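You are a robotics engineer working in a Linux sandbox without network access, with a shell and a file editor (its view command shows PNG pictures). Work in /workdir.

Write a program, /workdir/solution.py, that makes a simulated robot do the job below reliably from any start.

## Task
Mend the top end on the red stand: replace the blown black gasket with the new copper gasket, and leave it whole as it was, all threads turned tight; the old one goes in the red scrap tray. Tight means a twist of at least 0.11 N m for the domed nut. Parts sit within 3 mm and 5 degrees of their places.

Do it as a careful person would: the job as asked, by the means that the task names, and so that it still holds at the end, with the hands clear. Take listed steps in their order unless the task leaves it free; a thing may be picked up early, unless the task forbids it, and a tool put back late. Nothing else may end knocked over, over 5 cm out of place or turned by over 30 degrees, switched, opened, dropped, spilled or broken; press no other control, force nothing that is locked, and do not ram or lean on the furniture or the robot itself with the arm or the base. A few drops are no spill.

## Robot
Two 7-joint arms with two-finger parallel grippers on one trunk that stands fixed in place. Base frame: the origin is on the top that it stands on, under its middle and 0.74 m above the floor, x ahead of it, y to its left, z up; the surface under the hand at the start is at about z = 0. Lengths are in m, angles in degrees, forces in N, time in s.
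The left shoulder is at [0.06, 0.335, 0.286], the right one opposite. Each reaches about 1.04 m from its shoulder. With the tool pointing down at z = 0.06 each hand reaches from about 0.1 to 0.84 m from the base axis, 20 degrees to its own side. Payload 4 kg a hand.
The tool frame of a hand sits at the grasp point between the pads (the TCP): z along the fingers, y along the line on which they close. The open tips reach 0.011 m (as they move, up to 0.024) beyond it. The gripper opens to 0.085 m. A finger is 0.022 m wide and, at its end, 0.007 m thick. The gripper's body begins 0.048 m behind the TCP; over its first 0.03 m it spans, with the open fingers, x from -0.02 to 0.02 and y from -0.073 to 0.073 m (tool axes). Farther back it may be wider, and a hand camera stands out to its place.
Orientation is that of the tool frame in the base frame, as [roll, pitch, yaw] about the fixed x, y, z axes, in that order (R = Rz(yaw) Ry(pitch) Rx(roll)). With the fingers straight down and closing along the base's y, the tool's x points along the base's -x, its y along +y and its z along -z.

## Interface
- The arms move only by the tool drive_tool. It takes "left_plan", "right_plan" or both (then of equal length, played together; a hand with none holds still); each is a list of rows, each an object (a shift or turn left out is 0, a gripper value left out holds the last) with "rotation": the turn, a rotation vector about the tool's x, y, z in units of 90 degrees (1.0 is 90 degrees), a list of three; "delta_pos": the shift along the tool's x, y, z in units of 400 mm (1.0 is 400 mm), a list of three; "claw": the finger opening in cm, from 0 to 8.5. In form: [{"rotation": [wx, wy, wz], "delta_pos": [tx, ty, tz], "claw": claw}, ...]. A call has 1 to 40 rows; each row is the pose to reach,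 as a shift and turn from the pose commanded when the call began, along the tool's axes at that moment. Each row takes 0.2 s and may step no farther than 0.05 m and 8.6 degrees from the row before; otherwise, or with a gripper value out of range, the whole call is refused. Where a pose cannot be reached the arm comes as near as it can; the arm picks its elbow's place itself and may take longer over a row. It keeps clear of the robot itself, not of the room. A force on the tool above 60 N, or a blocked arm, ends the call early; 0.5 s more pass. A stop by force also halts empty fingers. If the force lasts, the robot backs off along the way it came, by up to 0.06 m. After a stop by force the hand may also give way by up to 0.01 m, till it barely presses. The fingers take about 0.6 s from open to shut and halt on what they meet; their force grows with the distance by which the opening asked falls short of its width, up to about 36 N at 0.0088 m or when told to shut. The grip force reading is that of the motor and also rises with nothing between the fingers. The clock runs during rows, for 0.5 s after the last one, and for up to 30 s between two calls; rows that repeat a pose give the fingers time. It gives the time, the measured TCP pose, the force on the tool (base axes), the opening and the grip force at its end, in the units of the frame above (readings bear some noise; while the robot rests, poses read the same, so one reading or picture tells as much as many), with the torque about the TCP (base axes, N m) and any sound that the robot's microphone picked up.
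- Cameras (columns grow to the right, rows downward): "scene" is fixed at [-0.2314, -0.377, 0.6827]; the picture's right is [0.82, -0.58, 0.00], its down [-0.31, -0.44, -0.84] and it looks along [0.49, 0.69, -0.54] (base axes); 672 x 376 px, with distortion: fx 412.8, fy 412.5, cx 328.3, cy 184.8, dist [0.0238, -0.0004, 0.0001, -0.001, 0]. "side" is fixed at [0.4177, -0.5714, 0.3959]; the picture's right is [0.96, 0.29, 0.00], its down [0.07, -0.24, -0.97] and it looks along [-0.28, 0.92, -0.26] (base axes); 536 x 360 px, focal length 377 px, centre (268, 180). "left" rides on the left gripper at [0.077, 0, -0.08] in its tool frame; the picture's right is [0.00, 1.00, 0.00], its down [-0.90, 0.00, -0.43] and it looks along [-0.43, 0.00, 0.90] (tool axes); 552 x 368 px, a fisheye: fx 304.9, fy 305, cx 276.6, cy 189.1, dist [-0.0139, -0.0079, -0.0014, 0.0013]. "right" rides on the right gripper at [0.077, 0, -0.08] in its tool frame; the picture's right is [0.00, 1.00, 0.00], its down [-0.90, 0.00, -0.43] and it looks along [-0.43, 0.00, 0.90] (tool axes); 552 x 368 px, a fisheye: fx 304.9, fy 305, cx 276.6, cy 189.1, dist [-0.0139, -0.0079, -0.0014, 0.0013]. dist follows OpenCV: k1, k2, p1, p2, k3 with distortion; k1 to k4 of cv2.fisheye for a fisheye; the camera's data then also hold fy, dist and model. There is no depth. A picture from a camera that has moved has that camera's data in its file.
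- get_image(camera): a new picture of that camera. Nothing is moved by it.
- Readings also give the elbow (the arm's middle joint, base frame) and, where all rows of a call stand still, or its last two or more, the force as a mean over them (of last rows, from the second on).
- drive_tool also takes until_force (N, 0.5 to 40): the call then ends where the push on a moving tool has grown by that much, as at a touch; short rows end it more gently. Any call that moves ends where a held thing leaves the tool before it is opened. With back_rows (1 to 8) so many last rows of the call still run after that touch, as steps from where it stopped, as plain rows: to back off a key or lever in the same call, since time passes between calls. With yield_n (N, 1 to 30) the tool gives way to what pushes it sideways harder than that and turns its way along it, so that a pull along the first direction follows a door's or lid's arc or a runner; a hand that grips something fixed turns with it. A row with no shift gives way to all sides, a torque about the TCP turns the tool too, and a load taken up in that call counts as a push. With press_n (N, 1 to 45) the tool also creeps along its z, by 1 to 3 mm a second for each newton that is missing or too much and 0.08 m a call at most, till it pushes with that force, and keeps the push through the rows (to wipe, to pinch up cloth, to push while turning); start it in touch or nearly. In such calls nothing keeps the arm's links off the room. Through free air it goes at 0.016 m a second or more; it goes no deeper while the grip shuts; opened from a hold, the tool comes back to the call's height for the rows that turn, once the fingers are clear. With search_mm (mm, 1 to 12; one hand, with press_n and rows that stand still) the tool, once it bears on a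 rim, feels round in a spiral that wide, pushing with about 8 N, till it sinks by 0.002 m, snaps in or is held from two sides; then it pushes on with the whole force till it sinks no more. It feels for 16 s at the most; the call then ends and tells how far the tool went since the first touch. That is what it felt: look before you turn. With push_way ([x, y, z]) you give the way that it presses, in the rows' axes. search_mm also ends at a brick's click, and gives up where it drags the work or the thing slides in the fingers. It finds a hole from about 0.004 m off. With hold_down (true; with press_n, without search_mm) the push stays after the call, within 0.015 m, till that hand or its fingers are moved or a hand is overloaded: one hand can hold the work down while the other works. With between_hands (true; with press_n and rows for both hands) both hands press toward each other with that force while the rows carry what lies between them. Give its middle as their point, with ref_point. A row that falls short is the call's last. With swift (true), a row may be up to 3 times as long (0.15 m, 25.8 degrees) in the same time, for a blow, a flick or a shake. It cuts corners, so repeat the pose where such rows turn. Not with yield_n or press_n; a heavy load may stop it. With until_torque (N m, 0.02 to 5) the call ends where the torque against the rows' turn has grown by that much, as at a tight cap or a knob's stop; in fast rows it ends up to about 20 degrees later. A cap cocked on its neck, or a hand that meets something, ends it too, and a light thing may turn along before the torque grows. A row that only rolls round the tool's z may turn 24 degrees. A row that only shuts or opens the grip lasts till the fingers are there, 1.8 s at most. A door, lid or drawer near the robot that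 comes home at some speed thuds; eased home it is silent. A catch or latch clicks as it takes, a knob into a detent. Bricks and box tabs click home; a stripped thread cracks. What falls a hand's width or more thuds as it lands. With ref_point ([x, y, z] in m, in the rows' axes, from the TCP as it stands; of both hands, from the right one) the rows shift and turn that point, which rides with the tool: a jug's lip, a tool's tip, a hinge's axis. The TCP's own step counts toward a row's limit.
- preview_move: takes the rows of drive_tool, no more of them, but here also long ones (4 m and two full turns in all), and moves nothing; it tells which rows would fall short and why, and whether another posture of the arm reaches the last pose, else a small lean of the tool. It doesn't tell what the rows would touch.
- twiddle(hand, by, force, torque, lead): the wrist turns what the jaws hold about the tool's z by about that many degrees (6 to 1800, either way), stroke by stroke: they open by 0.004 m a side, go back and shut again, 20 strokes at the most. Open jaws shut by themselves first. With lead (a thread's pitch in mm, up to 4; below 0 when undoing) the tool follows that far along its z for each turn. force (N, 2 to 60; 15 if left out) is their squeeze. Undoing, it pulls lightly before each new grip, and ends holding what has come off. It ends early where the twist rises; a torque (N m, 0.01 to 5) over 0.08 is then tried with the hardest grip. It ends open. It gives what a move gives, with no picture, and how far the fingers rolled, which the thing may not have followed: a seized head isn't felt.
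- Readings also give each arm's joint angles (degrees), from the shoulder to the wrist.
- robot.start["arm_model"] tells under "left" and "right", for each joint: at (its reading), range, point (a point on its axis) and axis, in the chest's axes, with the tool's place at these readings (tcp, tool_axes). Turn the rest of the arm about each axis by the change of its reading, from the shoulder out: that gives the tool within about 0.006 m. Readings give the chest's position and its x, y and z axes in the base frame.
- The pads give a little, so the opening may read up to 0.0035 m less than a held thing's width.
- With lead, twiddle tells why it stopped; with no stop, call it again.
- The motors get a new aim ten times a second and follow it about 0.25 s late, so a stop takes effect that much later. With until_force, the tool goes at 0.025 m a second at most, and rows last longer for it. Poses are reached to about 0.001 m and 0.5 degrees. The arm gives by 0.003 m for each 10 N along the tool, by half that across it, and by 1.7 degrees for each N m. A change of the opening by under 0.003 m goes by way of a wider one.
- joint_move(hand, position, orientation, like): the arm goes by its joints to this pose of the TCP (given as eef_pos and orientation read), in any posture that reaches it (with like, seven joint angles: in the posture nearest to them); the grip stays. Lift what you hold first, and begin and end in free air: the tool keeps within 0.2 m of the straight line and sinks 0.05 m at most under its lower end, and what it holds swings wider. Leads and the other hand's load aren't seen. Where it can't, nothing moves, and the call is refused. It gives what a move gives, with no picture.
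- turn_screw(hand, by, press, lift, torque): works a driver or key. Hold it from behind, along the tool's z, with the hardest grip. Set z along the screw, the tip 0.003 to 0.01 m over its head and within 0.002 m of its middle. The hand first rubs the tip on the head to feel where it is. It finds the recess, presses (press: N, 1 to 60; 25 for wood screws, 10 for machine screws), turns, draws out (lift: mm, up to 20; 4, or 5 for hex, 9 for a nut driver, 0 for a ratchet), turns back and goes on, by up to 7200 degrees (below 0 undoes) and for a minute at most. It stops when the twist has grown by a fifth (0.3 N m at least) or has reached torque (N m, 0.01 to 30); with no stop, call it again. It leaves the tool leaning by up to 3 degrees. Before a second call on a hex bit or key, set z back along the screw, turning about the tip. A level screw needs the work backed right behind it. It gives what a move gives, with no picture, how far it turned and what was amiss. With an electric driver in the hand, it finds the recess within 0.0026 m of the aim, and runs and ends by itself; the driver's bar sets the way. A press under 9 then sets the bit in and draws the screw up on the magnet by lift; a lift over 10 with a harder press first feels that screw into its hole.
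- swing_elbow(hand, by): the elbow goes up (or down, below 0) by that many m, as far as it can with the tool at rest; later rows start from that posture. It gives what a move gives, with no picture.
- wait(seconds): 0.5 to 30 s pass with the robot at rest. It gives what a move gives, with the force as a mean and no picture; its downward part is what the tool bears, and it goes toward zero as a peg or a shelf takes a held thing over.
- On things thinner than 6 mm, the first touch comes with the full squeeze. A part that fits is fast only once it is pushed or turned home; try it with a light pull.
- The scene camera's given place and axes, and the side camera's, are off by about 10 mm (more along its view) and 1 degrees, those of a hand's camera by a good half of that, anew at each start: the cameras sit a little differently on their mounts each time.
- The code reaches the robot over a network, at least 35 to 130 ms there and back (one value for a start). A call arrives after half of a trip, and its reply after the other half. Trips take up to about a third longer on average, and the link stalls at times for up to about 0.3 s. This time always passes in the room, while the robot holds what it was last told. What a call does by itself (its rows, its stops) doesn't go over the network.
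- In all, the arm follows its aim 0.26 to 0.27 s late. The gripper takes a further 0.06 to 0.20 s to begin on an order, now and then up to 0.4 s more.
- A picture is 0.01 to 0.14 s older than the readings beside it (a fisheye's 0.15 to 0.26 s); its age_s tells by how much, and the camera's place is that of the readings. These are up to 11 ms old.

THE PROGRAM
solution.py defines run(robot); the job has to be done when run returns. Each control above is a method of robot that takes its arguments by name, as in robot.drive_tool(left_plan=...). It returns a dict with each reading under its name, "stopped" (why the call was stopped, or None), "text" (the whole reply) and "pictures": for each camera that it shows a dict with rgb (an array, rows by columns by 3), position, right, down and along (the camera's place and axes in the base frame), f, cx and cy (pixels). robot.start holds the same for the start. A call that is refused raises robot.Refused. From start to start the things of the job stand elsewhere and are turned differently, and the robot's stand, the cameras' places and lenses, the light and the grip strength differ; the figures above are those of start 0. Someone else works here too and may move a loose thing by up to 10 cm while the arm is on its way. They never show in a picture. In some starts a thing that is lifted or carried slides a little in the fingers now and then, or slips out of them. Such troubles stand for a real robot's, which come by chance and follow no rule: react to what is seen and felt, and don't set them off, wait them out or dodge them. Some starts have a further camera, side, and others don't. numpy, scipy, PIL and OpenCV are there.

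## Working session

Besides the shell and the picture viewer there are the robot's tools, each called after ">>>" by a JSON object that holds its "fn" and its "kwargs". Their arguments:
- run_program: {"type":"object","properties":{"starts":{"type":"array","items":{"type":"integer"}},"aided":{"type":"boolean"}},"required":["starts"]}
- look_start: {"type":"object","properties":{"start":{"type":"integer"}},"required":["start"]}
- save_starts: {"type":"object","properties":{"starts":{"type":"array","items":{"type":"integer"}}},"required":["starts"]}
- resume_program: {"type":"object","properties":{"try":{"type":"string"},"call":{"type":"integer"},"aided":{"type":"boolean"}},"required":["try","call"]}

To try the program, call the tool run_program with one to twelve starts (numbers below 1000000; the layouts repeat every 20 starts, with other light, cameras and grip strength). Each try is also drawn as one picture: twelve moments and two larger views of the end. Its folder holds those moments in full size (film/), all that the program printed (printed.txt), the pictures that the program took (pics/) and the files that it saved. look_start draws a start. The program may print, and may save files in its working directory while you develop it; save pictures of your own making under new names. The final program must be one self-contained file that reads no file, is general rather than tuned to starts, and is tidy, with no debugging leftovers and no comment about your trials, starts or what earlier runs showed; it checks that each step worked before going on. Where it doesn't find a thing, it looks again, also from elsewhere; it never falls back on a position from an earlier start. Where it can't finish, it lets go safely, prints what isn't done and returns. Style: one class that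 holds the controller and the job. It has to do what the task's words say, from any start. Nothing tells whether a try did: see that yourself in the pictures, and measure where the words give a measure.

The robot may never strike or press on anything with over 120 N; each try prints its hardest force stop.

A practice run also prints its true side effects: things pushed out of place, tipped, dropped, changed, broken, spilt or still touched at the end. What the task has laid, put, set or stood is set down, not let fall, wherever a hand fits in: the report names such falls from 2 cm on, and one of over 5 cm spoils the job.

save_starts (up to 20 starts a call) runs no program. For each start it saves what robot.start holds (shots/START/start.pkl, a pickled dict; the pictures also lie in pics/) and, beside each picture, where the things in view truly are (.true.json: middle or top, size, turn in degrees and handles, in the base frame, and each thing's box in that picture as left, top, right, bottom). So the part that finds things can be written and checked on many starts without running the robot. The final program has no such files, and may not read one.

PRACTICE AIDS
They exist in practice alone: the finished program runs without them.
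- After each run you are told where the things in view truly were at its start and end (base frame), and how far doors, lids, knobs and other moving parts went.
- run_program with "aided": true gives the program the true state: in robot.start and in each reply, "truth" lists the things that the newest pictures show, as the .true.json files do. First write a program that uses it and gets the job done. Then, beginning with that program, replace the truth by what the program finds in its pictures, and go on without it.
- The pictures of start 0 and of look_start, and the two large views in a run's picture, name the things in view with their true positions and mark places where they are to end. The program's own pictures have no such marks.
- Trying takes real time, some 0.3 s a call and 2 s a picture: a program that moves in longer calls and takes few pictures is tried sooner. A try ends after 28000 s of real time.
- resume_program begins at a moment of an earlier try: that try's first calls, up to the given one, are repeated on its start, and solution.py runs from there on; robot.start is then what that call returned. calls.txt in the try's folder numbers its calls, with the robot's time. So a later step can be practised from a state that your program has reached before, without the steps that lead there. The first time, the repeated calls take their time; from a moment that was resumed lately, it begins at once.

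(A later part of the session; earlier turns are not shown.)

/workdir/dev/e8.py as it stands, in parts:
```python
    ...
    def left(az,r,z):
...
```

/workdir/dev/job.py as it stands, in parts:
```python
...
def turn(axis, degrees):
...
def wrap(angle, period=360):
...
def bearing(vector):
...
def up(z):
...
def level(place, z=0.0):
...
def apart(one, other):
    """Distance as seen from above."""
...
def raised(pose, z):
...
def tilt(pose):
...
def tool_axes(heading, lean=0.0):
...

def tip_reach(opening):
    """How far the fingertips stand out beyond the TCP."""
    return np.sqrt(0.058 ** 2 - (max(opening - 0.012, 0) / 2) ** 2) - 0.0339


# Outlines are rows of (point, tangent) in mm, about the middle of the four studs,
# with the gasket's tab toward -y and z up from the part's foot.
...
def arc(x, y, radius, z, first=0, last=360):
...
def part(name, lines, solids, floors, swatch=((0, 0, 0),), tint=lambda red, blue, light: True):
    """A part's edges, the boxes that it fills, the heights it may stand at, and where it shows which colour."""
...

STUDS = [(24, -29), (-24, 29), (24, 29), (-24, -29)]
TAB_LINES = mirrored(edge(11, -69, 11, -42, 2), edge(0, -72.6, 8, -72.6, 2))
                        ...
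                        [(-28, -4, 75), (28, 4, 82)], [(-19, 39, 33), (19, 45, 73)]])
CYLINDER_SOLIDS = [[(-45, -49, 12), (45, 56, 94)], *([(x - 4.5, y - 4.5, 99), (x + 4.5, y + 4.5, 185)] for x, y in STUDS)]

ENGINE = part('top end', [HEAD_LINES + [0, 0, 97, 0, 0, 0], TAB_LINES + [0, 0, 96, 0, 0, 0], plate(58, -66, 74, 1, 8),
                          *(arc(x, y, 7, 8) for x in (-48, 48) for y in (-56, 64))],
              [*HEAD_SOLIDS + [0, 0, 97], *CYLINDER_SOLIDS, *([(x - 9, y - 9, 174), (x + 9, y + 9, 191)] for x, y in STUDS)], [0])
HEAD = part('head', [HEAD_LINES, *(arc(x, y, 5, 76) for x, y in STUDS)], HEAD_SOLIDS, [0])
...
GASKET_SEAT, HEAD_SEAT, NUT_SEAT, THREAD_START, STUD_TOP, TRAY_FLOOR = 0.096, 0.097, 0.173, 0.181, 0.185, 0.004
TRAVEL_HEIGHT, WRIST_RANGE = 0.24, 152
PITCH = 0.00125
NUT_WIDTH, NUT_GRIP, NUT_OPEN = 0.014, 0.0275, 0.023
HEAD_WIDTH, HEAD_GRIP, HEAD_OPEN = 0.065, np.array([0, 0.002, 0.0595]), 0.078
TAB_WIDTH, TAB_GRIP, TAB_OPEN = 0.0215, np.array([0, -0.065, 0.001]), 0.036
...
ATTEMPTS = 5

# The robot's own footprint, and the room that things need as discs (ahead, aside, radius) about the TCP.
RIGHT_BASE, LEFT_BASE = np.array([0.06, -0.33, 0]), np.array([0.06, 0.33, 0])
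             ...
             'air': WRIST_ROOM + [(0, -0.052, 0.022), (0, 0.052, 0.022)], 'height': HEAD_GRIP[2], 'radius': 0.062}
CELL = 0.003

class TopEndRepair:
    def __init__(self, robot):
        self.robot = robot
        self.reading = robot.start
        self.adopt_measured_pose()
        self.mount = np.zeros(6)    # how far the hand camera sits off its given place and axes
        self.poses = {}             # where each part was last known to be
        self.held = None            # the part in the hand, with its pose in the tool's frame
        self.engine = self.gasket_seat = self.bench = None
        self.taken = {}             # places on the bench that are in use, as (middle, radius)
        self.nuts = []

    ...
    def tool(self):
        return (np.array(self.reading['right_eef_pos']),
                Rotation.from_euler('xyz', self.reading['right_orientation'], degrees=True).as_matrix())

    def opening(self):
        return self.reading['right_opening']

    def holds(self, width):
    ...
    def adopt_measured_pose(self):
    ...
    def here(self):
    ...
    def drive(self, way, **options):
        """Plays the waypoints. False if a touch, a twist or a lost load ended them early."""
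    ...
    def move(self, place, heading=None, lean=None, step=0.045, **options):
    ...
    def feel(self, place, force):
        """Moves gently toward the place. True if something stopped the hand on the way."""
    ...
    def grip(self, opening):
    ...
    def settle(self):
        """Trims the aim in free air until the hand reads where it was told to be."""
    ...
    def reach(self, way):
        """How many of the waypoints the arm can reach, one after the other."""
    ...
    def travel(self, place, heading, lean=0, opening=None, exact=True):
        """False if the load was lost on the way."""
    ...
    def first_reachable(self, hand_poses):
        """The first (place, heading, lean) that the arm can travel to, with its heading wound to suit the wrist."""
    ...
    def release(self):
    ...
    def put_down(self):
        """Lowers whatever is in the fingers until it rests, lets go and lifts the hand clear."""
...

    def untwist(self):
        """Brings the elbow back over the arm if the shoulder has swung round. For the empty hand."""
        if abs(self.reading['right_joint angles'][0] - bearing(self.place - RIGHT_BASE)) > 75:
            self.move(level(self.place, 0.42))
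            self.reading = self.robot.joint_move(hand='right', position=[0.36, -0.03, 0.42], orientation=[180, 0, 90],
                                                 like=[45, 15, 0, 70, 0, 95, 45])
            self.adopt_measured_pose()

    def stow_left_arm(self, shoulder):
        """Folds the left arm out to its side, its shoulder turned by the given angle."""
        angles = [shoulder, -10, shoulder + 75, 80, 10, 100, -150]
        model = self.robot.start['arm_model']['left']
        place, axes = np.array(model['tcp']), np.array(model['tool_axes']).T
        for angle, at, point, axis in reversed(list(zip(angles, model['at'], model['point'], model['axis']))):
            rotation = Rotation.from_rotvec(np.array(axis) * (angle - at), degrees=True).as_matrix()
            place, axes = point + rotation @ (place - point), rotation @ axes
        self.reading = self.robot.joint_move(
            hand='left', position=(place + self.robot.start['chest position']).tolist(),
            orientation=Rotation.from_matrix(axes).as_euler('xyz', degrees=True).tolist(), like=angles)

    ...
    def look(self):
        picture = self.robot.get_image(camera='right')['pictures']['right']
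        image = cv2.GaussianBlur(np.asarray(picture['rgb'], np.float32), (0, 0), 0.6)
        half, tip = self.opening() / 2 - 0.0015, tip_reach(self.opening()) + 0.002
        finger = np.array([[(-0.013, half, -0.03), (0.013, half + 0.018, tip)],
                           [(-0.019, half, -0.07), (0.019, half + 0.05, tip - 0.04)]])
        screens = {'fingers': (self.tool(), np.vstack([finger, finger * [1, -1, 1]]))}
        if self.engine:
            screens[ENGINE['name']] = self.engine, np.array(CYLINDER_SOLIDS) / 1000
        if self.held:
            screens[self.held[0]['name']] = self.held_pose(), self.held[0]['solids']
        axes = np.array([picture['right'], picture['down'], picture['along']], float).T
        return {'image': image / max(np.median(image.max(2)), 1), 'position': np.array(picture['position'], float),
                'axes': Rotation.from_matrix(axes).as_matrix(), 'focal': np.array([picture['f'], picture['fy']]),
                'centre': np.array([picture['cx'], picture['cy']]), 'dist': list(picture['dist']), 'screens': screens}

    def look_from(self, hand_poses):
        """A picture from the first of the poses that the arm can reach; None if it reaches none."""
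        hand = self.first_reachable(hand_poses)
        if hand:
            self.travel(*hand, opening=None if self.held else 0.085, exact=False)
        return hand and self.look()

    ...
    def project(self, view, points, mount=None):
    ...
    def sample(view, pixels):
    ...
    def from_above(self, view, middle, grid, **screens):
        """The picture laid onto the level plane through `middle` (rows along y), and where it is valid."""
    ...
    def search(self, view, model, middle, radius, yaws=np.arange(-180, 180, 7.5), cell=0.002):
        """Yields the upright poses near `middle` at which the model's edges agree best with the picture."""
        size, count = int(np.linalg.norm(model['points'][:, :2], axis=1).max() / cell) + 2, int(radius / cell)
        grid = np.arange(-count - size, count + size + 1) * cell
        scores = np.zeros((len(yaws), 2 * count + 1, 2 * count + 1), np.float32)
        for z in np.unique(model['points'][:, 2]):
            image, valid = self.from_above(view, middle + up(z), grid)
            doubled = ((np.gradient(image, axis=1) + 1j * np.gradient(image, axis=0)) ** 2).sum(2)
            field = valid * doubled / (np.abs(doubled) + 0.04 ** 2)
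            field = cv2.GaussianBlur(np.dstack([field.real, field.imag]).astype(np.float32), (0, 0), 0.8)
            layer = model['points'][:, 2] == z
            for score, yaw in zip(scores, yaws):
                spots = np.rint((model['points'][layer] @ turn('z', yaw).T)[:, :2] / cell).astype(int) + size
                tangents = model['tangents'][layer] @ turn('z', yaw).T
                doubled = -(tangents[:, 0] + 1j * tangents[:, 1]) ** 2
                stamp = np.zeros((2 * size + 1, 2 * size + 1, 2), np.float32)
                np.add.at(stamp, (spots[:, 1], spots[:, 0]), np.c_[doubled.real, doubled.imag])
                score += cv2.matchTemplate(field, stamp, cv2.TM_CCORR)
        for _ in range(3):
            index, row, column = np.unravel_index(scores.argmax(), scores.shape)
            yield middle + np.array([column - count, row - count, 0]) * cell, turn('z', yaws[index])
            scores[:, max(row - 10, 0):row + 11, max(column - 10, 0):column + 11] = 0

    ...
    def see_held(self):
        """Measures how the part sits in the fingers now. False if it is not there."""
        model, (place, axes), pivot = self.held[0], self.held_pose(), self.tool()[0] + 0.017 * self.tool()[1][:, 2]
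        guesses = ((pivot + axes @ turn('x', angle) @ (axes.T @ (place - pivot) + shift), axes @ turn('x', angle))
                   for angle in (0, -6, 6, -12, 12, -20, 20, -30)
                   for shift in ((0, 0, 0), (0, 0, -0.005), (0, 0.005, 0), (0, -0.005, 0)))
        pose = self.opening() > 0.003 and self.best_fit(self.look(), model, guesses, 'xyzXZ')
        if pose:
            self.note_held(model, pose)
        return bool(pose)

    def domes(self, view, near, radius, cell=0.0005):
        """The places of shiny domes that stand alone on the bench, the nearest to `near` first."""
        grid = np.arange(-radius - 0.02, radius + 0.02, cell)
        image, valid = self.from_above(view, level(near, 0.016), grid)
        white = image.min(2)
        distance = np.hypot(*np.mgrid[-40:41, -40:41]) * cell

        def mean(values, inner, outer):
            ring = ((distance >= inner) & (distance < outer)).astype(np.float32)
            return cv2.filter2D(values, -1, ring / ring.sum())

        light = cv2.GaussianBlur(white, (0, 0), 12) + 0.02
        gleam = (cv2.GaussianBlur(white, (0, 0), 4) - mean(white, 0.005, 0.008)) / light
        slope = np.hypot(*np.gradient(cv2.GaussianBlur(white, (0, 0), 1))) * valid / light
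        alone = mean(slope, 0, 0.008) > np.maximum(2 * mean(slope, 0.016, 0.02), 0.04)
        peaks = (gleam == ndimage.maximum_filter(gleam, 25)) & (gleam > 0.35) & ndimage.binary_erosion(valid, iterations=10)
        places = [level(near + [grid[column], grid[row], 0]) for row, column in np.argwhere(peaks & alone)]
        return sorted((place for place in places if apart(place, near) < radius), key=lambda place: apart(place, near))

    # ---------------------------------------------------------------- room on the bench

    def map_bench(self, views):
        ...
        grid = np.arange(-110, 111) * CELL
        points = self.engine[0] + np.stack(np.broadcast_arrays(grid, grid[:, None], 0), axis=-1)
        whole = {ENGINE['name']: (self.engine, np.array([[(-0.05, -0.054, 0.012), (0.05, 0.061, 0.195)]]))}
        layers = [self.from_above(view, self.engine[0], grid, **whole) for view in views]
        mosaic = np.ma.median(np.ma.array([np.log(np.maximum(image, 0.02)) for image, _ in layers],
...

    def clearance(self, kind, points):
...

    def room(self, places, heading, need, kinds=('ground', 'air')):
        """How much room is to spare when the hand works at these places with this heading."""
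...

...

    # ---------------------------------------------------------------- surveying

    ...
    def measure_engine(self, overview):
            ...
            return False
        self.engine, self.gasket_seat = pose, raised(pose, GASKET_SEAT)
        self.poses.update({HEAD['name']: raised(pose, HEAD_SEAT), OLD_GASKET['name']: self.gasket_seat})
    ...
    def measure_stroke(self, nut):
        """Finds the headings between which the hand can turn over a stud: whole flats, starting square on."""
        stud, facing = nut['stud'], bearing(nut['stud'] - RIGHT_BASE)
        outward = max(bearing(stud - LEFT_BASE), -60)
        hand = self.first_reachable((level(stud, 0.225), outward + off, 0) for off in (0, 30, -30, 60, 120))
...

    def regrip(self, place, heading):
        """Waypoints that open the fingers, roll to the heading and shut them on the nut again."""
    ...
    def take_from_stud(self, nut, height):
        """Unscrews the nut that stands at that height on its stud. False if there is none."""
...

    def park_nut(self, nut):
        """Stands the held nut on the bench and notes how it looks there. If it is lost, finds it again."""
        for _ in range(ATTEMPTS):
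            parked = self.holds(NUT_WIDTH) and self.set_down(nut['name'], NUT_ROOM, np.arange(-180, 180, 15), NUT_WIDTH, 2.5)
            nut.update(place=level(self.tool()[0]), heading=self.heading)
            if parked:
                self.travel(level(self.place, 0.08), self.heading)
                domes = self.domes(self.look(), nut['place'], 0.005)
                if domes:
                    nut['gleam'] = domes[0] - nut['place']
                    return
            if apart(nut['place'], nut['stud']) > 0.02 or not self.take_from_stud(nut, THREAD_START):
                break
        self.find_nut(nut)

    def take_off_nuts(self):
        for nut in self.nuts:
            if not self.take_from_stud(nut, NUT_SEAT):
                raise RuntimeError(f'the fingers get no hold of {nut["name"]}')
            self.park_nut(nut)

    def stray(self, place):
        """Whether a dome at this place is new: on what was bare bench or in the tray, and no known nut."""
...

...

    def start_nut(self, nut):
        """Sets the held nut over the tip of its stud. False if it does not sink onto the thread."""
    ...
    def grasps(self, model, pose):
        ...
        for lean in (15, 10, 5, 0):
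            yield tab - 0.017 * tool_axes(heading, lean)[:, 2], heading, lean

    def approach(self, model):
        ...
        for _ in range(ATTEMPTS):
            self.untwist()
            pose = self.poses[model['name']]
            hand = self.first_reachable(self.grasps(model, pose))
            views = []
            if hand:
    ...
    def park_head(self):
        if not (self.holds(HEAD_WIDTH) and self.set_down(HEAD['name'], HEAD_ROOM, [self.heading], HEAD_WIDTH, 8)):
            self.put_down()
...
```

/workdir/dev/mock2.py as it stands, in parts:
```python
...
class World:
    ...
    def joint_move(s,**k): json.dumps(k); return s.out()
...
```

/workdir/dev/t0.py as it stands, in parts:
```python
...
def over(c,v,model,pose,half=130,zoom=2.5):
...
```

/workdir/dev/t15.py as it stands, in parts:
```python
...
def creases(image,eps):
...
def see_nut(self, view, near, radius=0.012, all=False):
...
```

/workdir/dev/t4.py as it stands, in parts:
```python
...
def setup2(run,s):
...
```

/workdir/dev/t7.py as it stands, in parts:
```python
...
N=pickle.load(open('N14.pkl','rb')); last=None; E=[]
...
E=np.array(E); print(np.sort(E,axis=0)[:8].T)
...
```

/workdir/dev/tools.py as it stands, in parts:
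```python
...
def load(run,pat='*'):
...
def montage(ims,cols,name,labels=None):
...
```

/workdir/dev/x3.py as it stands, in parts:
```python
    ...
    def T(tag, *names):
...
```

```bash
cd /workdir/dev; cp job.py job_v2.py; cat > p4.py <<'E'
import re
s=open('job.py').read()
def rep(a,b,n=1):
    global s
    assert s.count(a)==n,(s.count(a),a); s=s.replace(a,b)
def cut(first,nxt,new):
    global s
    i=s.index(first); j=s.index(nxt,i); s=s[:i]+new+s[j:]

rep('''# Outlines are rows of''','''def creases(image, faint):
    """The edges in a picture, as doubled angles whose length nears 1 where the step is well over `faint`."""
    doubled = ((np.gradient(image, axis=1) + 1j * np.gradient(image, axis=0)) ** 2).sum(2)
    field = doubled / (np.abs(doubled) + faint ** 2)
    return np.dstack([field.real, field.imag]).astype(np.float32)


def draw_nut(axes, sight):
    """A nut with these axes as seen along the z of `sight`, 0.5 mm a pixel and lit from above."""
    across = np.arange(-28, 29, dtype=np.float32) / 2
    u, v, w = np.meshgrid(across, across, np.arange(-13, 13, 0.2, dtype=np.float32), sparse=True)
    x, y, z = (a * u + b * v + c * w for a, b, c in np.float32(axes.T @ sight))
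    radius, flats = np.hypot(x, y), np.maximum(np.abs(x), 0.5 * np.abs(x) + 0.866 * np.abs(y))
    solid = (z < -7.5) & (radius < 8.5) | (z < 2.2) & (flats < 7) | (np.hypot(radius, z - 3.2) < 5.8)
    solid &= (z > -9) & ((radius > 3.6) | (z > 1))
    depth = cv2.GaussianBlur(np.where(solid.any(2), 0.2 * solid.argmax(2), 16), (0, 0), 0.6)
    normals = np.dstack([*np.gradient(depth, 0.5)[::-1], -np.ones_like(depth)])
    light = np.maximum(normals @ sight[2] / np.linalg.norm(normals, axis=2), 0) * solid.any(2)
    return cv2.GaussianBlur(light, (0, 0), 1)[..., None]


# Outlines are rows of''')
rep('''ENGINE = part(''','''ENGINE_BULK = np.array([[(-50, -54, 12), (50, 61, 195)]]) / 1000

ENGINE = part(''')
rep("(y + 4.5, 185)] for x, y in STUDS)]\n\nENGINE_BULK","(y + 4.5, 185)] for x, y in STUDS)]\nENGINE_BULK",0) if False else None
s=s.replace("185)] for x, y in STUDS)]\n\nENGINE_BULK","185)] for x, y in STUDS)]\nENGINE_BULK")
rep('''NUT_WIDTH, NUT_GRIP, NUT_OPEN = 0.014, 0.0275, 0.023
''','''PINCH = 0.0175    # how far beyond the TCP the pads meet a small thing
NUT_WIDTH, NUT_GRIP, NUT_OPEN = 0.014, 0.0275, 0.023
NUT_POSTURES = [turn('z', yaw) for yaw in range(0, 60, 15)] + [turn('z', yaw) @ turn('y', 98) for yaw in range(0, 360, 15)]
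''')
cut("# The robot's own footprint","CELL = 0.003",'''# The robot's own footprint; the hand as discs (ahead, aside, height, radius) about its fingertips;
# and what a load and the fingers round it need of the bench, as discs (ahead, aside, radius).
RIGHT_BASE, LEFT_BASE = np.array([0.06, -0.33, 0]), np.array([0.06, 0.33, 0])
HAND_ROOM = [*((0, 0, height, 0.05) for height in (0.1, 0.17, 0.24, 0.31)), *((0, y, 0.065, 0.024) for y in (-0.05, 0.05)),
             *((0.08, y, 0.1, 0.025) for y in (-0.033, 0, 0.033))]
NUT_ROOM = {'discs': [(0, 0, 0.016), (0, -0.015, 0.014), (0, 0.015, 0.014)], 'height': NUT_GRIP, 'radius': 0.016}
HEAD_ROOM = {'discs': [(x, y, 0.023) for x in (-0.03, 0, 0.033) for y in (-0.024, 0, 0.024)],
             'height': HEAD_GRIP[2], 'radius': 0.062}
ALL_ROUND = np.arange(-180, 180, 15)
''')
rep('''        self.taken = {} ''','''        self.overviews = []         # pictures of the bench as it was at first
        self.taken = {} ''')
rep('''def tip_reach(opening):''','''def pinching(place, heading, lean):
    """The hand's pose that has its fingertips over the place and its TCP at the place's height."""
    return place - PINCH * level(tool_axes(heading, lean)[:, 2]), heading, lean


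def tip_reach(opening):''')

cut('''    def untwist(self):''','''    def stow_left_arm''','''    def untwist(self):
        """Goes back to the arm's usual posture if the shoulder has swung round or the wrist has turned over."""
        angles = self.reading['right_joint angles']
        if not self.held and (abs(angles[0] - bearing(self.place - RIGHT_BASE)) > 75 or angles[5] < 0):
            self.move(level(self.place, 0.42))
            self.reading = self.robot.joint_move(hand='right', position=[0.36, -0.03, 0.42], orientation=[180, 0, 90],
                                                 like=[45, 15, 0, 70, 0, 95, 45])
            self.adopt_measured_pose()

''')
rep('''np.array([picture['cx'], picture['cy']]), 'dist': list(picture['dist']), 'screens': screens}''',
    '''np.array([picture['cx'], picture['cy']]), 'dist': list(picture['dist']), 'screens': screens,
                'hand': self.here()}''')
rep('''        hand = self.first_reachable(hand_poses)
        if hand:
            self.travel(*hand, opening=None if self.held''','''        self.untwist()
        hand = self.first_reachable(hand_poses)
        if hand:
            self.travel(*hand, opening=None if self.held''')
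rep('''            doubled = ((np.gradient(image, axis=1) + 1j * np.gradient(image, axis=0)) ** 2).sum(2)
            field = valid * doubled / (np.abs(doubled) + 0.04 ** 2)
            field = cv2.GaussianBlur(np.dstack([field.real, field.imag]).astype(np.float32), (0, 0), 0.8)
''','''            field = cv2.GaussianBlur(creases(image, 0.04) * valid[..., None], (0, 0), 0.8)
''')
cut('''    def domes(self''','''    # ---------------------------------------------------------------- room''','''    def see_nut(self, view, near):
        """The pose of a nut that stands or lies within about 14 mm of the place; None if there is none."""
        place, camera = self.camera(view)
        along = level(near, 0.008) - place
        sight = np.array([np.cross(camera[:, 1], along), np.cross(along, np.cross(camera[:, 1], along)), along]).T
        sight /= np.linalg.norm(sight, axis=0)
        grid = np.arange(-56, 57) * 0.0005
        points = level(near, 0.008) + grid[:, None] * sight[:, 0] + grid[:, None, None] * sight[:, 1]
        image = np.log(np.maximum(self.sample(view, self.project(view, points)), 0) + 0.1)
        field = cv2.GaussianBlur(creases(image, 0.1), (0, 0), 1)
        scores = np.array([cv2.matchTemplate(field, cv2.GaussianBlur(creases(draw_nut(axes, sight), 0.09), (0, 0), 1),
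                                             cv2.TM_CCOEFF_NORMED) for axes in NUT_POSTURES])
        posture, row, column = np.unravel_index(scores.argmax(), scores.shape)
        self.dbg = scores.max((1, 2))
        ray, axes = points[row + 28, column + 28] - place, NUT_POSTURES[posture]
        return (level(place + ray * (0.0075 + 0.0015 * axes[2, 2] - place[2]) / ray[2]), axes) if scores.max() > 0.42 else None

    def changes(self, view, before):
        """Where something of a nut's size differs between two pictures from one side, as (plainness, place)."""
        grid = np.arange(-330, 331) * 0.001
        (now, valid), (then, also) = (self.from_above(picture, level(self.engine[0], 0.009), grid, bulk=(self.engine, ENGINE_BULK))
                                      for picture in (view, before))
        now, then = (np.log(np.maximum(image, 0) + 0.1) for image in (now, then))
        now -= cv2.GaussianBlur(now - then, (0, 0), 12)
        differing = np.maximum(now - cv2.dilate(then, None), cv2.erode(then, None) - now).max(2)
        differing = np.clip(differing / 0.1 - 0.3, 0, 1) * (valid & also)
        plainness = cv2.GaussianBlur(differing, (0, 0), 5) - 1.5 * cv2.GaussianBlur(differing, (0, 0), 14)
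        peaks = (plainness == ndimage.maximum_filter(plainness, 15)) & (plainness > 0.03)
        return [(plainness[row, column], self.engine[0] + [grid[column], grid[row], 0]) for row, column in np.argwhere(peaks)]

''')
rep('''        whole = {ENGINE['name']: (self.engine, np.array([[(-0.05, -0.054, 0.012), (0.05, 0.061, 0.195)]]))}
        layers = [self.from_above(view, self.engine[0], grid, **whole) for view in views]''',
'''        layers = [self.from_above(view, self.engine[0], grid, bulk=(self.engine, ENGINE_BULK)) for view in views]''')
cut('''    def room(self''','''    # ---------------------------------------------------------------- surveying''','''    def air_room(self, places, heading, lean=0):
        """How much room the hand has to spare from tall things when its fingertips are at these places."""
        return np.min([self.clearance('air', places + tool_axes(heading, lean) @ (ahead, aside, -height)) - radius
                       for ahead, aside, height, radius in HAND_ROOM], axis=0)

    def ground_room(self, places, heading, need):
        """How much room a load and the fingers have to spare on the bench at these places."""
        spare = []
        for ahead, aside, radius in need['discs']:
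            points = places + turn('z', heading) @ (ahead, aside, 0)
            spare.append(self.clearance('ground', points) - radius)
            spare += [apart(points, middle) - size - radius for middle, size in self.taken.values()]
        return np.min(spare, axis=0)

    def choose_spot(self, need, headings, lean=0):
        """A free place near the engine to set something down, as the hand's pose there."""
        points = self.bench['points']
        places = points[(self.bench['ground'] > 0.015) & (np.abs(apart(points, RIGHT_BASE) - 0.49) < 0.21)]
        merits = np.array([np.minimum(self.air_room(places, heading, lean), self.ground_room(places, heading, need))
                           for heading in headings])
        merits = np.where(merits > 0, np.minimum(merits, 0.016) - 0.02 * apart(places, self.engine[0]), -np.inf)
        for _ in range(60):
            which, best = np.unravel_index(merits.argmax(), merits.shape)
            if merits[which, best] == -np.inf:
                break
            hand = self.first_reachable([pinching(level(places[best], need['height']), headings[which], lean)])
            if hand:
                return hand
            merits[np.ix_(np.abs(wrap(np.subtract(headings, headings[which]))) < 20, apart(places, places[best]) < 0.03)] = -np.inf
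        raise RuntimeError('there is no free place on the bench')

    def set_down(self, name, need, headings, lean, force):
        """Stands the load on a free place and lets go. False if it was lost before that."""
        width = self.opening()
        self.taken.pop(name, None)
        for attempt in range(ATTEMPTS):
            place, heading, _ = self.choose_spot(need, headings, lean)
            if not self.travel(place + up(0.03), heading, lean):
                return False
            self.feel(place - up(0.012), force)
            if not self.holds(width):
                return False
            if self.place[2] < place[2] + 0.008:
                self.taken[name] = level(self.fingertips()), need['radius']
                self.release()
                return True
            self.taken[name, attempt] = level(self.fingertips()), need['radius']
        raise RuntimeError('every place that looked free is in use')

''')
rep('''    def opening(self):''','''    def fingertips(self):
        place, axes = self.tool()
        return place + PINCH * axes[:, 2]

    def opening(self):''')
rep('''        self.engine, self.gasket_seat = pose, raised(pose, GASKET_SEAT)''','''        self.engine, self.gasket_seat, self.overviews = pose, raised(pose, GASKET_SEAT), views''')
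rep('''        stud, facing = nut['stud'], bearing(nut['stud'] - RIGHT_BASE)
''','''        self.untwist()
        stud, facing = nut['stud'], bearing(nut['stud'] - RIGHT_BASE)
''')
cut('''    def park_nut(self''','''    def take_off_nuts''','''    def park_nut(self, nut):
        """Stands the held nut on the bench and sees it there. If it is lost, finds it again."""
        for _ in range(ATTEMPTS):
            parked = self.holds(NUT_WIDTH) and self.set_down(nut['name'], NUT_ROOM, ALL_ROUND, 0, 2.5)
            nut.update(place=level(self.fingertips()), heading=self.heading, centred=True)
            if parked and self.still_stands(nut):
                return
            if apart(nut['place'], nut['stud']) > 0.02 or not self.take_from_stud(nut, THREAD_START):
                break
        self.recover_nut(nut)

    def still_stands(self, nut):
        """Hovers over the place where the nut was left. True if it is seen upright there."""
        self.untwist()
        hand = self.first_reachable([(level(nut['place'], 0.08), nut['heading'], 0)])
        pose = hand and self.travel(*hand, opening=0.03) and self.see_nut(self.look(), nut['place'])
        if pose and not (nut['centred'] and apart(pose[0], nut['place']) < 0.003):
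            nut.update(place=pose[0], centred=False)
        return bool(pose) and tilt(pose) < 45

''')
cut('''    def stray(self''','''    def start_nut''','''    def nut_grasps(self, place, failed):
        """The hand's poses for taking a nut at this place, those with the most room first."""
        def merit(way):
            return (min(self.air_room(place[None], *way)[0], 0.006) + 0.0001 * way[1]
                    + 0.3 * min(self.ground_room(place[None], way[0], NUT_ROOM)[0], 0.004)
                    - 0.01 * sum(abs(wrap(way[0] - heading)) < 25 for heading in failed))

        ways = sorted(itertools.product(ALL_ROUND, (0, -20)), key=merit, reverse=True)
        return (pinching(level(place, NUT_GRIP), *way) for way in ways)

    def hover_over_nut(self, hand):
        """Comes down gently to look at a nut from over the grasp. False if something is in the way."""
        self.travel(level(hand[0], TRAVEL_HEIGHT), *hand[1:], opening=0.03)
        return not self.feel(level(hand[0], 0.08), 6)

    def suspects(self, nut):
        """Yields places where the nut may be: where it was left, then wherever the bench has changed."""
        yield nut['place']
        for _ in range(2):
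            found = []
            for before in self.overviews:
                view = self.look_from([before['hand']])
                found += self.changes(view, before) if view else []
            places = []
            for _, place in sorted(found, key=lambda change: -change[0]):
                if all(apart(place, other) > 0.012 for other in places):
                    places.append(place)
            yield from places[:12]

    def find_nut(self, nut, failed):
        """The pose of the nut, with the hand left hovering over it."""
        others = [other['place'] for other in self.nuts if other['name'] in self.taken]
        for place in self.suspects(nut):
            if apart(place, self.engine[0]) > 0.055 and all(apart(place, other) > 0.012 for other in others):
                self.untwist()
                hand = self.first_reachable(self.nut_grasps(place, failed))
                pose = hand and self.hover_over_nut(hand) and self.see_nut(self.look(), place)
                if pose and all(apart(pose[0], other) > 0.008 for other in others):
                    return pose
        raise RuntimeError(f'{nut["name"]} is nowhere to be seen')

    def pinch_nut(self, hand):
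        """Feels down to whatever the nut lies on and grips it there, any way up. False if that failed."""
        self.move(level(hand[0], self.place[2]))
        self.settle()
        self.feel(level(hand[0], 0.018), 3)
        self.move(self.place + up(0.0015))
        self.grip(0.0)
        if 0.012 < self.opening() < 0.021:
            return True
        self.grip(0.03)
        return False

    def recover_nut(self, nut):
        """Finds a nut that is not as it was left and stands it on a free place.

        One on its side is taken with the hand leaning toward its dome and set down leaning the other way."""
        failed = []
        for attempt in range(2 * ATTEMPTS):
            self.taken.pop(nut['name'], None)
            pose = self.find_nut(nut, failed)
            hand, headings, lean = pinching(pose[0], self.heading, self.lean), ALL_ROUND, self.lean
            if tilt(pose) > 45:
                dome = bearing(pose[1][:, 2])
                headings = self.heading - dome + 60 * attempt + np.array([30, 45, 60])
                roomy = min(self.air_room(pose[0][None], dome, -20), self.ground_room(pose[0][None], dome, NUT_ROOM)) > -0.002
                lifting = roomy and self.first_reachable([pinching(pose[0] + 0.003 * pose[1][:, 2] + up(NUT_GRIP), dome, -20)])
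                if lifting:
                    self.hover_over_nut(lifting)
                    hand, headings, lean = lifting, ALL_ROUND, 50
            nut.update(place=pose[0], centred=False)
            if not self.pinch_nut(hand):
                failed.append(self.heading)
                continue
            parked = self.set_down(nut['name'], NUT_ROOM, headings, lean, 2.5)
            nut.update(place=level(self.fingertips()), heading=self.heading)
            if parked and self.still_stands(nut):
                return
        raise RuntimeError(f'{nut["name"]} cannot be stood upright')

    def fetch_nut(self, nut):
        """Picks the nut up from the bench, on the tool's axis. False if that failed."""
        if not self.still_stands(nut):
            self.recover_nut(nut)
            return False
        self.taken.pop(nut['name'], None)
        self.travel(level(nut['place'], 0.048), self.heading)
        if not self.feel(level(nut['place'], NUT_GRIP), 6):
            self.grip(0.0)
            if not nut['centred']:
                self.centre_nut()
            if self.holds(NUT_WIDTH):
                return True
        self.put_down()
        self.recover_nut(nut)
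        return False

    def centre_nut(self):
        """Shuts the fingers on the standing nut from other sides, which slides it onto the tool's axis."""
        middle, place = self.heading, self.place[None]
        for heading in (middle + 60, middle - 60, middle):
            room = min(self.air_room(place, heading), self.ground_room(place, heading, NUT_ROOM) + 0.006)
            if heading == middle or room > 0 and self.reach([(self.place, heading, 0, None)]):
                self.drive(self.regrip(self.place, heading))

''')
rep("self.set_down(HEAD['name'], HEAD_ROOM, [self.heading], HEAD_WIDTH, 8)","self.set_down(HEAD['name'], HEAD_ROOM, [self.heading], self.lean, 8)")
rep("self.tool()[0] + 0.017 * self.tool()[1][:, 2]","self.fingertips()")
rep("yield tab - 0.017 * tool_axes","yield tab - PINCH * tool_axes")
open('job.py','w').write(s)
E
python p4.py && cat > t16.py <<'E'
from t4 import *
D=pickle.load(open('/tmp/NV.pkl','rb')); c,P=setup2('019',108); E=[];L=[];N=[];t=time.time(); rng=np.random.default_rng(0)
for r,s,i,n,a,m,v,h in D:
    c.mount=m; o=c.see_nut(v,n+[*rng.uniform(-0.008,0.008,2),0]); st,lie=c.dbg[:4].max(),c.dbg[4:].max()
    if not o: print('none',r,s,i,st,lie); continue
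    if a is None: E.append([st,st-lie,*((o[0]-n)@turn('z',h))[:2]*1e3])
    else: L.append([lie,lie-st,*((o[0]-n)@turn('z',a))[:2]*1e3,wrap(bearing(o[1][:,2])-a)])
print((time.time()-t)/len(D)); np.set_printoptions(suppress=True)
for name,X in(('up',E),('lying',L)):
    X=np.array(X); print(name,len(X),'mean',X.mean(0).round(2),'sd',X.std(0).round(2),'min',X.min(0).round(2),'max',X.max(0).round(2))
ims=[]
for r,s,i,n,a,m,v,h in D[::2]:
    c.mount=m
    for k in range(4):
        q=n+turn('z',h)@[rng.uniform(0.0,0.07),rng.choice([-1,1])*rng.uniform(0.035,0.11),0]; o=c.see_nut(v,q); N.append((c.dbg.max(),v,q,m))
N.sort(key=lambda x:-x[0]); print(np.round([x[0] for x in N[:30]],2),len(N))
for sc,v,q,m in N[:18]:
    c.mount=m; u,w=c.project(v,q+up(0.009)); ims.append(cv2.warpAffine(v['rgb'],np.array([[1.6,0,-(u-50)*1.6],[0,1.6,-(w-50)*1.6]]),(160,160)))
montage(ims,9,'a',[f'{x[0]:.2f}' for x in N])
E
python t16.py
```

```text
none 014 60 8 0.4148463 0.35113543
none 014 60 9 0.38887876 0.34567
none 014 60 28 0.3986997 0.36439967
none 018 111 35 0.4176037 0.31517905
0.37756009943345015
up 139 mean [ 0.58  0.17 -0.39 -0.18] sd [0.06 0.05 0.89 0.78] min [ 0.42  0.01 -2.54 -1.8 ] max [0.74 0.28 3.07 1.95]
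lying 27 mean [ 0.58  0.21  1.01 -0.14  4.45] sd [0.04 0.04 1.25 0.68 8.94] min [ 0.5   0.13 -2.1  -1.72 -0.4 ] max [ 0.67  0.31  3.95  1.69 30.  ]
[0.65 0.63 0.61 0.6  0.55 0.54 0.53 0.46 0.4  0.38 0.37 0.37 0.37 0.36
 0.35 0.35 0.35 0.35 0.35 0.35 0.34 0.34 0.34 0.33 0.33 0.33 0.33 0.33
 0.33 0.33] 340
```

View /workdir/pics/a.png

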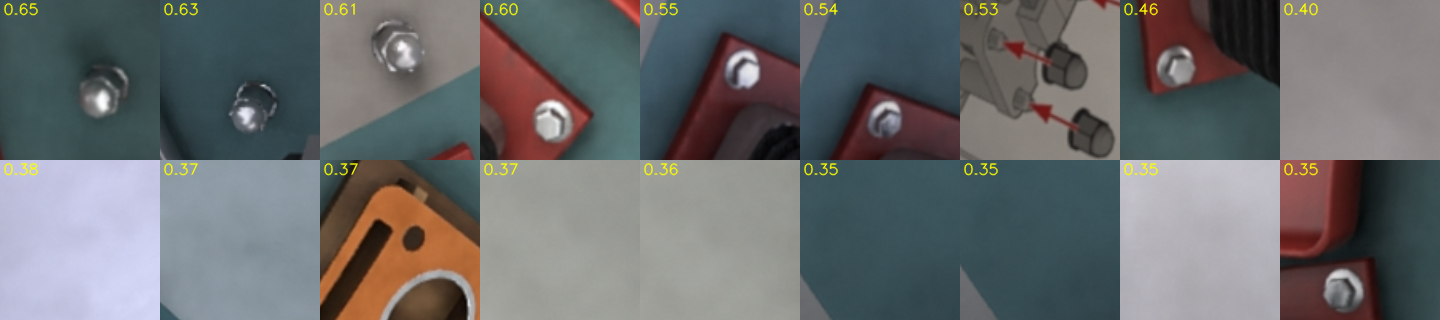

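```bash
cd /workdir/dev; cat > p5.py <<'E'
exec(open('p4.py').read().split("rep('''# Outlines")[0])
cut('''    def see_nut(self''','''    def changes(self''','''    def see_nut(self, view, near, others=()):
        """The pose of a nut that stands or lies within about 14 mm of the place; None if there is none."""
        place, camera = self.camera(view)
        along = level(near, 0.008) - place
        sight = np.array([np.cross(camera[:, 1], along), np.cross(along, np.cross(camera[:, 1], along)), along]).T
        sight /= np.linalg.norm(sight, axis=0)
        grid = np.arange(-56, 57) * 0.0005
        rays = along + grid[:, None] * sight[:, 0] + grid[:, None, None] * sight[:, 1]
        image = np.log(np.maximum(self.sample(view, self.project(view, place + rays)), 0) + 0.1)
        field = cv2.GaussianBlur(creases(image, Q['faint']), (0, 0), Q['fb'])
        disc = np.float32(np.hypot(*np.mgrid[-28:29, -28:29]) < Q['r'])
        strength = np.sqrt(cv2.matchTemplate((field ** 2).sum(2), disc, cv2.TM_CCORR) + Q['k'])
        places = (place + rays * (0.0085 - place[2]) / rays[..., 2:])[28:-28, 28:-28]
        bolts = self.engine[0] + np.array(STAND_BOLTS) / 1000 @ self.engine[1].T
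        allowed = np.all([apart(places, other) > 0.008 for other in (*bolts, *others)], axis=0)
        best, least = None, 0.4
        self.dbg = []
        for axes in NUT_POSTURES:
            stamp = cv2.GaussianBlur(creases(draw_nut(axes, sight), 0.09), (0, 0), Q['fb'])
            score = allowed * cv2.matchTemplate(field, stamp / np.linalg.norm(stamp), cv2.TM_CCORR) / strength + 0.04 * axes[2, 2]
            self.dbg.append(score.max())
            if score.max() > least:
                best, least = (level(places.reshape(-1, 3)[score.argmax()]), axes), score.max()
        self.dbg = np.array(self.dbg)
        return best

''')
rep("STUDS = [(24","Q = dict(faint=0.1, fb=1, r=24, k=5)\nSTAND_BOLTS = [(x, y, 8) for x in (-48, 48) for y in (-56, 64)]\nSTUDS = [(24")
rep("*(arc(x, y, 7, 8) for x in (-48, 48) for y in (-56, 64))]","*(arc(x, y, 7, z) for x, y, z in STAND_BOLTS)]")
rep('''self.see_nut(self.look(), place)
                if pose and all(apart(pose[0], other) > 0.008 for other in others):''','''self.see_nut(self.look(), place, others)
                if pose:''')
open('job.py','w').write(s)
E
python p5.py; cat > t16.py <<'E'
from t4 import *
D=pickle.load(open('/tmp/NV.pkl','rb')); c,P=setup2('019',108); eng={}; np.set_printoptions(suppress=True)
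for r,s,*_ in D: eng[r,s]=pickle.load(open(f'/workdir/runs/{r}_start{s}/state.pkl','rb'))[1]
D=[d for k,d in enumerate(D) if d[1] in (60,111,108) or k%6==0]; Q0=dict(Q)
for arg in sys.argv[1:]:
  Q.update(Q0); Q.update({a.split('=')[0]:float(a.split('=')[1]) for a in arg.split(',')}); E=[];L=[];N=[];rng=np.random.default_rng(0)
  for r,s,i,n,a,m,v,h in D:
    c.mount=m; c.engine=eng[r,s]; o=c.see_nut(v,n+[*rng.uniform(-0.008,0.008,2),0]); st,lie=c.dbg[:4].max(),c.dbg[4:].max()
    (E if a is None else L).append([st,st-lie] if a is None else [lie,lie-st])
    q=n+turn('z',h)@[rng.uniform(0.0,0.07),rng.choice([-1,1])*rng.uniform(0.035,0.11),0]; o=c.see_nut(v,q); N.append(c.dbg.max())
  print(arg,*[(np.mean(X,0).round(2),np.sort(X,0)[:2].T.round(2).tolist()) for X in (E,L)],np.sort(N)[::-1][:7].round(2))
E
python t16.py k=5 k=15 faint=0.06,k=15 | sed 's/array//g' & python t16.py fb=1.4 r=21 faint=0.06,k=15,fb=1.4 | sed 's/array//g'; wait
```

```text
fb=1.4 (([0.67, 0.21]), [[0.49, 0.51], [0.05, 0.07]]) (([0.67, 0.19]), [[0.61, 0.61], [0.1, 0.14]]) [0.71 0.69 0.63 0.6  0.6  0.57 0.54]
r=21 (([0.64, 0.13]), [[0.46, 0.46], [-0.44, -0.32]]) (([0.66, 0.19]), [[0.59, 0.59], [0.04, 0.06]]) [1.12 1.09 1.05 1.02 1.   0.99 0.98]
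faint=0.06,k=15,fb=1.4 (([0.68, 0.22]), [[0.51, 0.52], [0.1, 0.11]]) (([0.64, 0.13]), [[0.58, 0.58], [0.06, 0.08]]) [0.56 0.56 0.54 0.52 0.5  0.48 0.46]
k=5 (([0.61, 0.2 ]), [[0.42, 0.44], [0.02, 0.06]]) (([0.61, 0.18]), [[0.55, 0.56], [0.11, 0.13]]) [0.7  0.64 0.62 0.59 0.57 0.54 0.52]
k=15 (([0.6, 0.2]), [[0.42, 0.44], [0.06, 0.07]]) (([0.6 , 0.18]), [[0.54, 0.55], [0.11, 0.13]]) [0.53 0.5  0.45 0.44 0.43 0.43 0.41]
faint=0.06,k=15 (([0.61, 0.21]), [[0.44, 0.45], [0.08, 0.09]]) (([0.59, 0.13]), [[0.53, 0.54], [0.07, 0.07]]) [0.54 0.53 0.52 0.51 0.49 0.46 0.45]
```

```bash
cd /workdir/dev; sed -i "s/stamp = cv2.GaussianBlur(creases(draw_nut(axes, sight), 0.09), (0, 0), Q\['fb'\])/stamp = cv2.GaussianBlur(creases(draw_nut(axes, sight), 0.09), (0, 0), Q['fb']) * disc[..., None]/" job.py; python t16.py r=26,k=15 r=28,k=15 r=28,k=30,faint=0.08 | sed 's/array//g' & python t16.py r=26,k=15,fb=1.3 r=28,k=15,fb=1.3,faint=0.08 r=28,k=40,fb=1.3,faint=0.08 | sed 's/array//g'; wait
```

```text
r=26,k=15 (([0.59, 0.2 ]), [[0.41, 0.43], [0.06, 0.08]]) (([0.57, 0.16]), [[0.52, 0.53], [0.1, 0.12]]) [0.48 0.36 0.36 0.34 0.34 0.33 0.33]
r=28,k=15 (([0.59, 0.2 ]), [[0.41, 0.43], [0.07, 0.08]]) (([0.56, 0.16]), [[0.51, 0.52], [0.1, 0.12]]) [0.45 0.34 0.34 0.33 0.31 0.31 0.31]
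r=28,k=30,faint=0.08 (([0.58, 0.2 ]), [[0.42, 0.43], [0.07, 0.08]]) (([0.55, 0.14]), [[0.49, 0.51], [0.08, 0.1]]) [0.44 0.35 0.33 0.32 0.31 0.3  0.3 ]
r=26,k=15,fb=1.3 (([0.64, 0.21]), [[0.46, 0.47], [0.07, 0.09]]) (([0.6 , 0.16]), [[0.56, 0.56], [0.1, 0.12]]) [0.5  0.38 0.37 0.35 0.35 0.35 0.33]
r=28,k=15,fb=1.3,faint=0.08 (([0.64, 0.21]), [[0.47, 0.48], [0.08, 0.1]]) (([0.59, 0.14]), [[0.54, 0.55], [0.08, 0.1]]) [0.47 0.38 0.35 0.34 0.34 0.33 0.33]
r=28,k=40,fb=1.3,faint=0.08 (([0.62, 0.21]), [[0.45, 0.46], [0.08, 0.09]]) (([0.57, 0.14]), [[0.51, 0.53], [0.08, 0.1]]) [0.45 0.36 0.34 0.33 0.3  0.3  0.3 ]
```

```bash
cd /workdir/dev; cat > p6.py <<'E'
exec(open('p4.py').read().split("rep('''# Outlines")[0])
rep("Q = dict(faint=0.1, fb=1, r=24, k=5)\n","")
s=s.replace("Q['faint']","0.08").replace("Q['fb']","1.3").replace("Q['r']","27").replace("Q['k']","15")
s=re.sub(r" +self\.dbg.*\n","",s)
open('job.py','w').write(s)
E
python p6.py; cat > t17.py <<'E'
from t4 import *
for s in (108,107,100,111):
    c,P=setup2('019',s); V=[view(c,p) for p in P]; 
    high=[v for v,p in zip(V[6:],P[6:]) if p['right_eef_pos'][2]>0.28][:6]
    nut=[np.array(x['centre']) for v in high for x in v['truth'] if 'domed' in x['name'] and x['centre'][2]<0.02][0]
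    for v,b in zip(high,V):
        t=time.time(); ch=sorted(c.changes(v,b),key=lambda x:-x[0])
        print(s,np.round(np.linalg.norm(v['position']-b['position'])*1e3,1),len(ch),[(round(float(a),2),int(apart(p,nut)*1e3)) for a,p in ch[:6]],round(time.time()-t,1))
E
python t17.py
```

```text
108 0.9 38 [(0.2, 543), (0.14, 250), (0.14, 358), (0.14, 259), (0.13, 465), (0.13, 337)] 1.4
108 1.5 32 [(0.19, 454), (0.18, 364), (0.14, 395), (0.11, 253), (0.1, 209), (0.09, 570)] 1.3
108 0.7 18 [(0.39, 10), (0.21, 151), (0.06, 80), (0.06, 326), (0.06, 137), (0.05, 553)] 1.3
108 0.9 23 [(0.37, 7), (0.2, 363), (0.16, 230), (0.15, 278), (0.14, 296), (0.12, 252)] 1.2
108 0.7 28 [(0.36, 8), (0.18, 165), (0.14, 201), (0.14, 111), (0.1, 310), (0.09, 319)] 1.3
108 1.1 16 [(0.38, 9), (0.09, 461), (0.07, 372), (0.07, 157), (0.06, 417), (0.06, 347)] 1.3
107 2.8 52 [(0.27, 12), (0.16, 421), (0.15, 448), (0.15, 147), (0.15, 419), (0.14, 382)] 1.3
107 4.2 34 [(0.16, 294), (0.13, 541), (0.13, 397), (0.12, 161), (0.11, 450), (0.11, 415)] 1.3
107 1.7 17 [(0.43, 7), (0.14, 186), (0.12, 159), (0.1, 470), (0.09, 321), (0.08, 348)] 1.4
107 2.7 17 [(0.42, 6), (0.13, 348), (0.1, 284), (0.06, 128), (0.06, 168), (0.05, 192)] 1.4
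107 3.1 23 [(0.23, 342), (0.17, 310), (0.12, 301), (0.12, 288), (0.09, 458), (0.07, 413)] 1.4
107 2.4 25 [(0.4, 6), (0.17, 348), (0.11, 480), (0.1, 281), (0.1, 474), (0.06, 372)] 1.3
100 1.5 42 [(0.16, 490), (0.14, 436), (0.13, 484), (0.13, 449), (0.12, 253), (0.12, 493)] 1.3
100 1.4 26 [(0.14, 124), (0.11, 413), (0.11, 420), (0.1, 325), (0.08, 341), (0.08, 347)] 1.3
100 1.3 60 [(0.4, 6), (0.23, 445), (0.19, 276), (0.17, 295), (0.17, 418), (0.16, 434)] 1.2
100 1.4 16 [(0.41, 3), (0.09, 175), (0.09, 305), (0.08, 214), (0.07, 321), (0.07, 305)] 1.2
100 1.5 13 [(0.22, 301), (0.16, 333), (0.13, 175), (0.13, 330), (0.09, 188), (0.06, 237)] 1.1
100 0.4 15 [(0.35, 4), (0.2, 362), (0.19, 329), (0.17, 345), (0.11, 154), (0.1, 578)] 1.1
111 2.1 42 [(0.3, 1), (0.21, 470), (0.19, 445), (0.15, 470), (0.13, 363), (0.13, 181)] 1.1
111 1.9 19 [(0.15, 107), (0.13, 364), (0.1, 108), (0.1, 316), (0.08, 485), (0.06, 282)] 1.2
111 2.7 10 [(0.37, 6), (0.18, 469), (0.17, 232), (0.1, 237), (0.07, 251), (0.04, 359)] 1.0
111 2.1 21 [(0.21, 228), (0.16, 161), (0.14, 238), (0.13, 208), (0.13, 251), (0.08, 287)] 1.0
111 2.3 13 [(0.11, 240), (0.08, 334), (0.06, 332), (0.06, 324), (0.06, 413), (0.06, 360)] 1.0
111 1.9 16 [(0.4, 4), (0.17, 339), (0.11, 435), (0.11, 435), (0.08, 234), (0.08, 410)] 1.0
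```

```bash
cd /workdir/dev; cat > t17.py <<'E'
from t4 import *
ims=[]
for s in (108,107):
    c,P=setup2('019',s); V=[view(c,p) for p in P]; 
    high=[v for v,p in zip(V[6:],P[6:]) if p['right_eef_pos'][2]>0.28][:6]
    nut=[np.array(x['centre']) for v in high for x in v['truth'] if 'domed' in x['name'] and x['centre'][2]<0.02][0]
    for v,b in list(zip(high,V))[2:]:
        ch=sorted(c.changes(v,b),key=lambda x:-x[0]); print(s,((ch[0][1]-nut)*1e3).round(),(c.camera(v)[0]-nut).round(2))
        g=np.arange(-40,41)*0.001
        ims.append(cv2.resize((np.vstack([c.from_above(w,level(nut,0.009),g)[0] for w in (v,b)])*140).clip(0,255).astype(np.uint8),None,fx=2,fy=2))
montage(ims,8,'a')
E
python t17.py
```

```text
108 [10.  2. -7.] [0.24 0.11 0.37]
108 [ 7.  0. -7.] [0.32 0.05 0.37]
108 [ 8.  1. -7.] [0.41 0.05 0.41]
108 [ 9.  0. -7.] [ 0.25 -0.02  0.37]
107 [ 7.  3. -7.] [0.21 0.14 0.38]
107 [ 6.  2. -7.] [0.27 0.07 0.38]
107 [343.   6.  -7.] [0.36 0.07 0.42]
107 [ 7.  1. -7.] [ 0.2  -0.    0.38]
```

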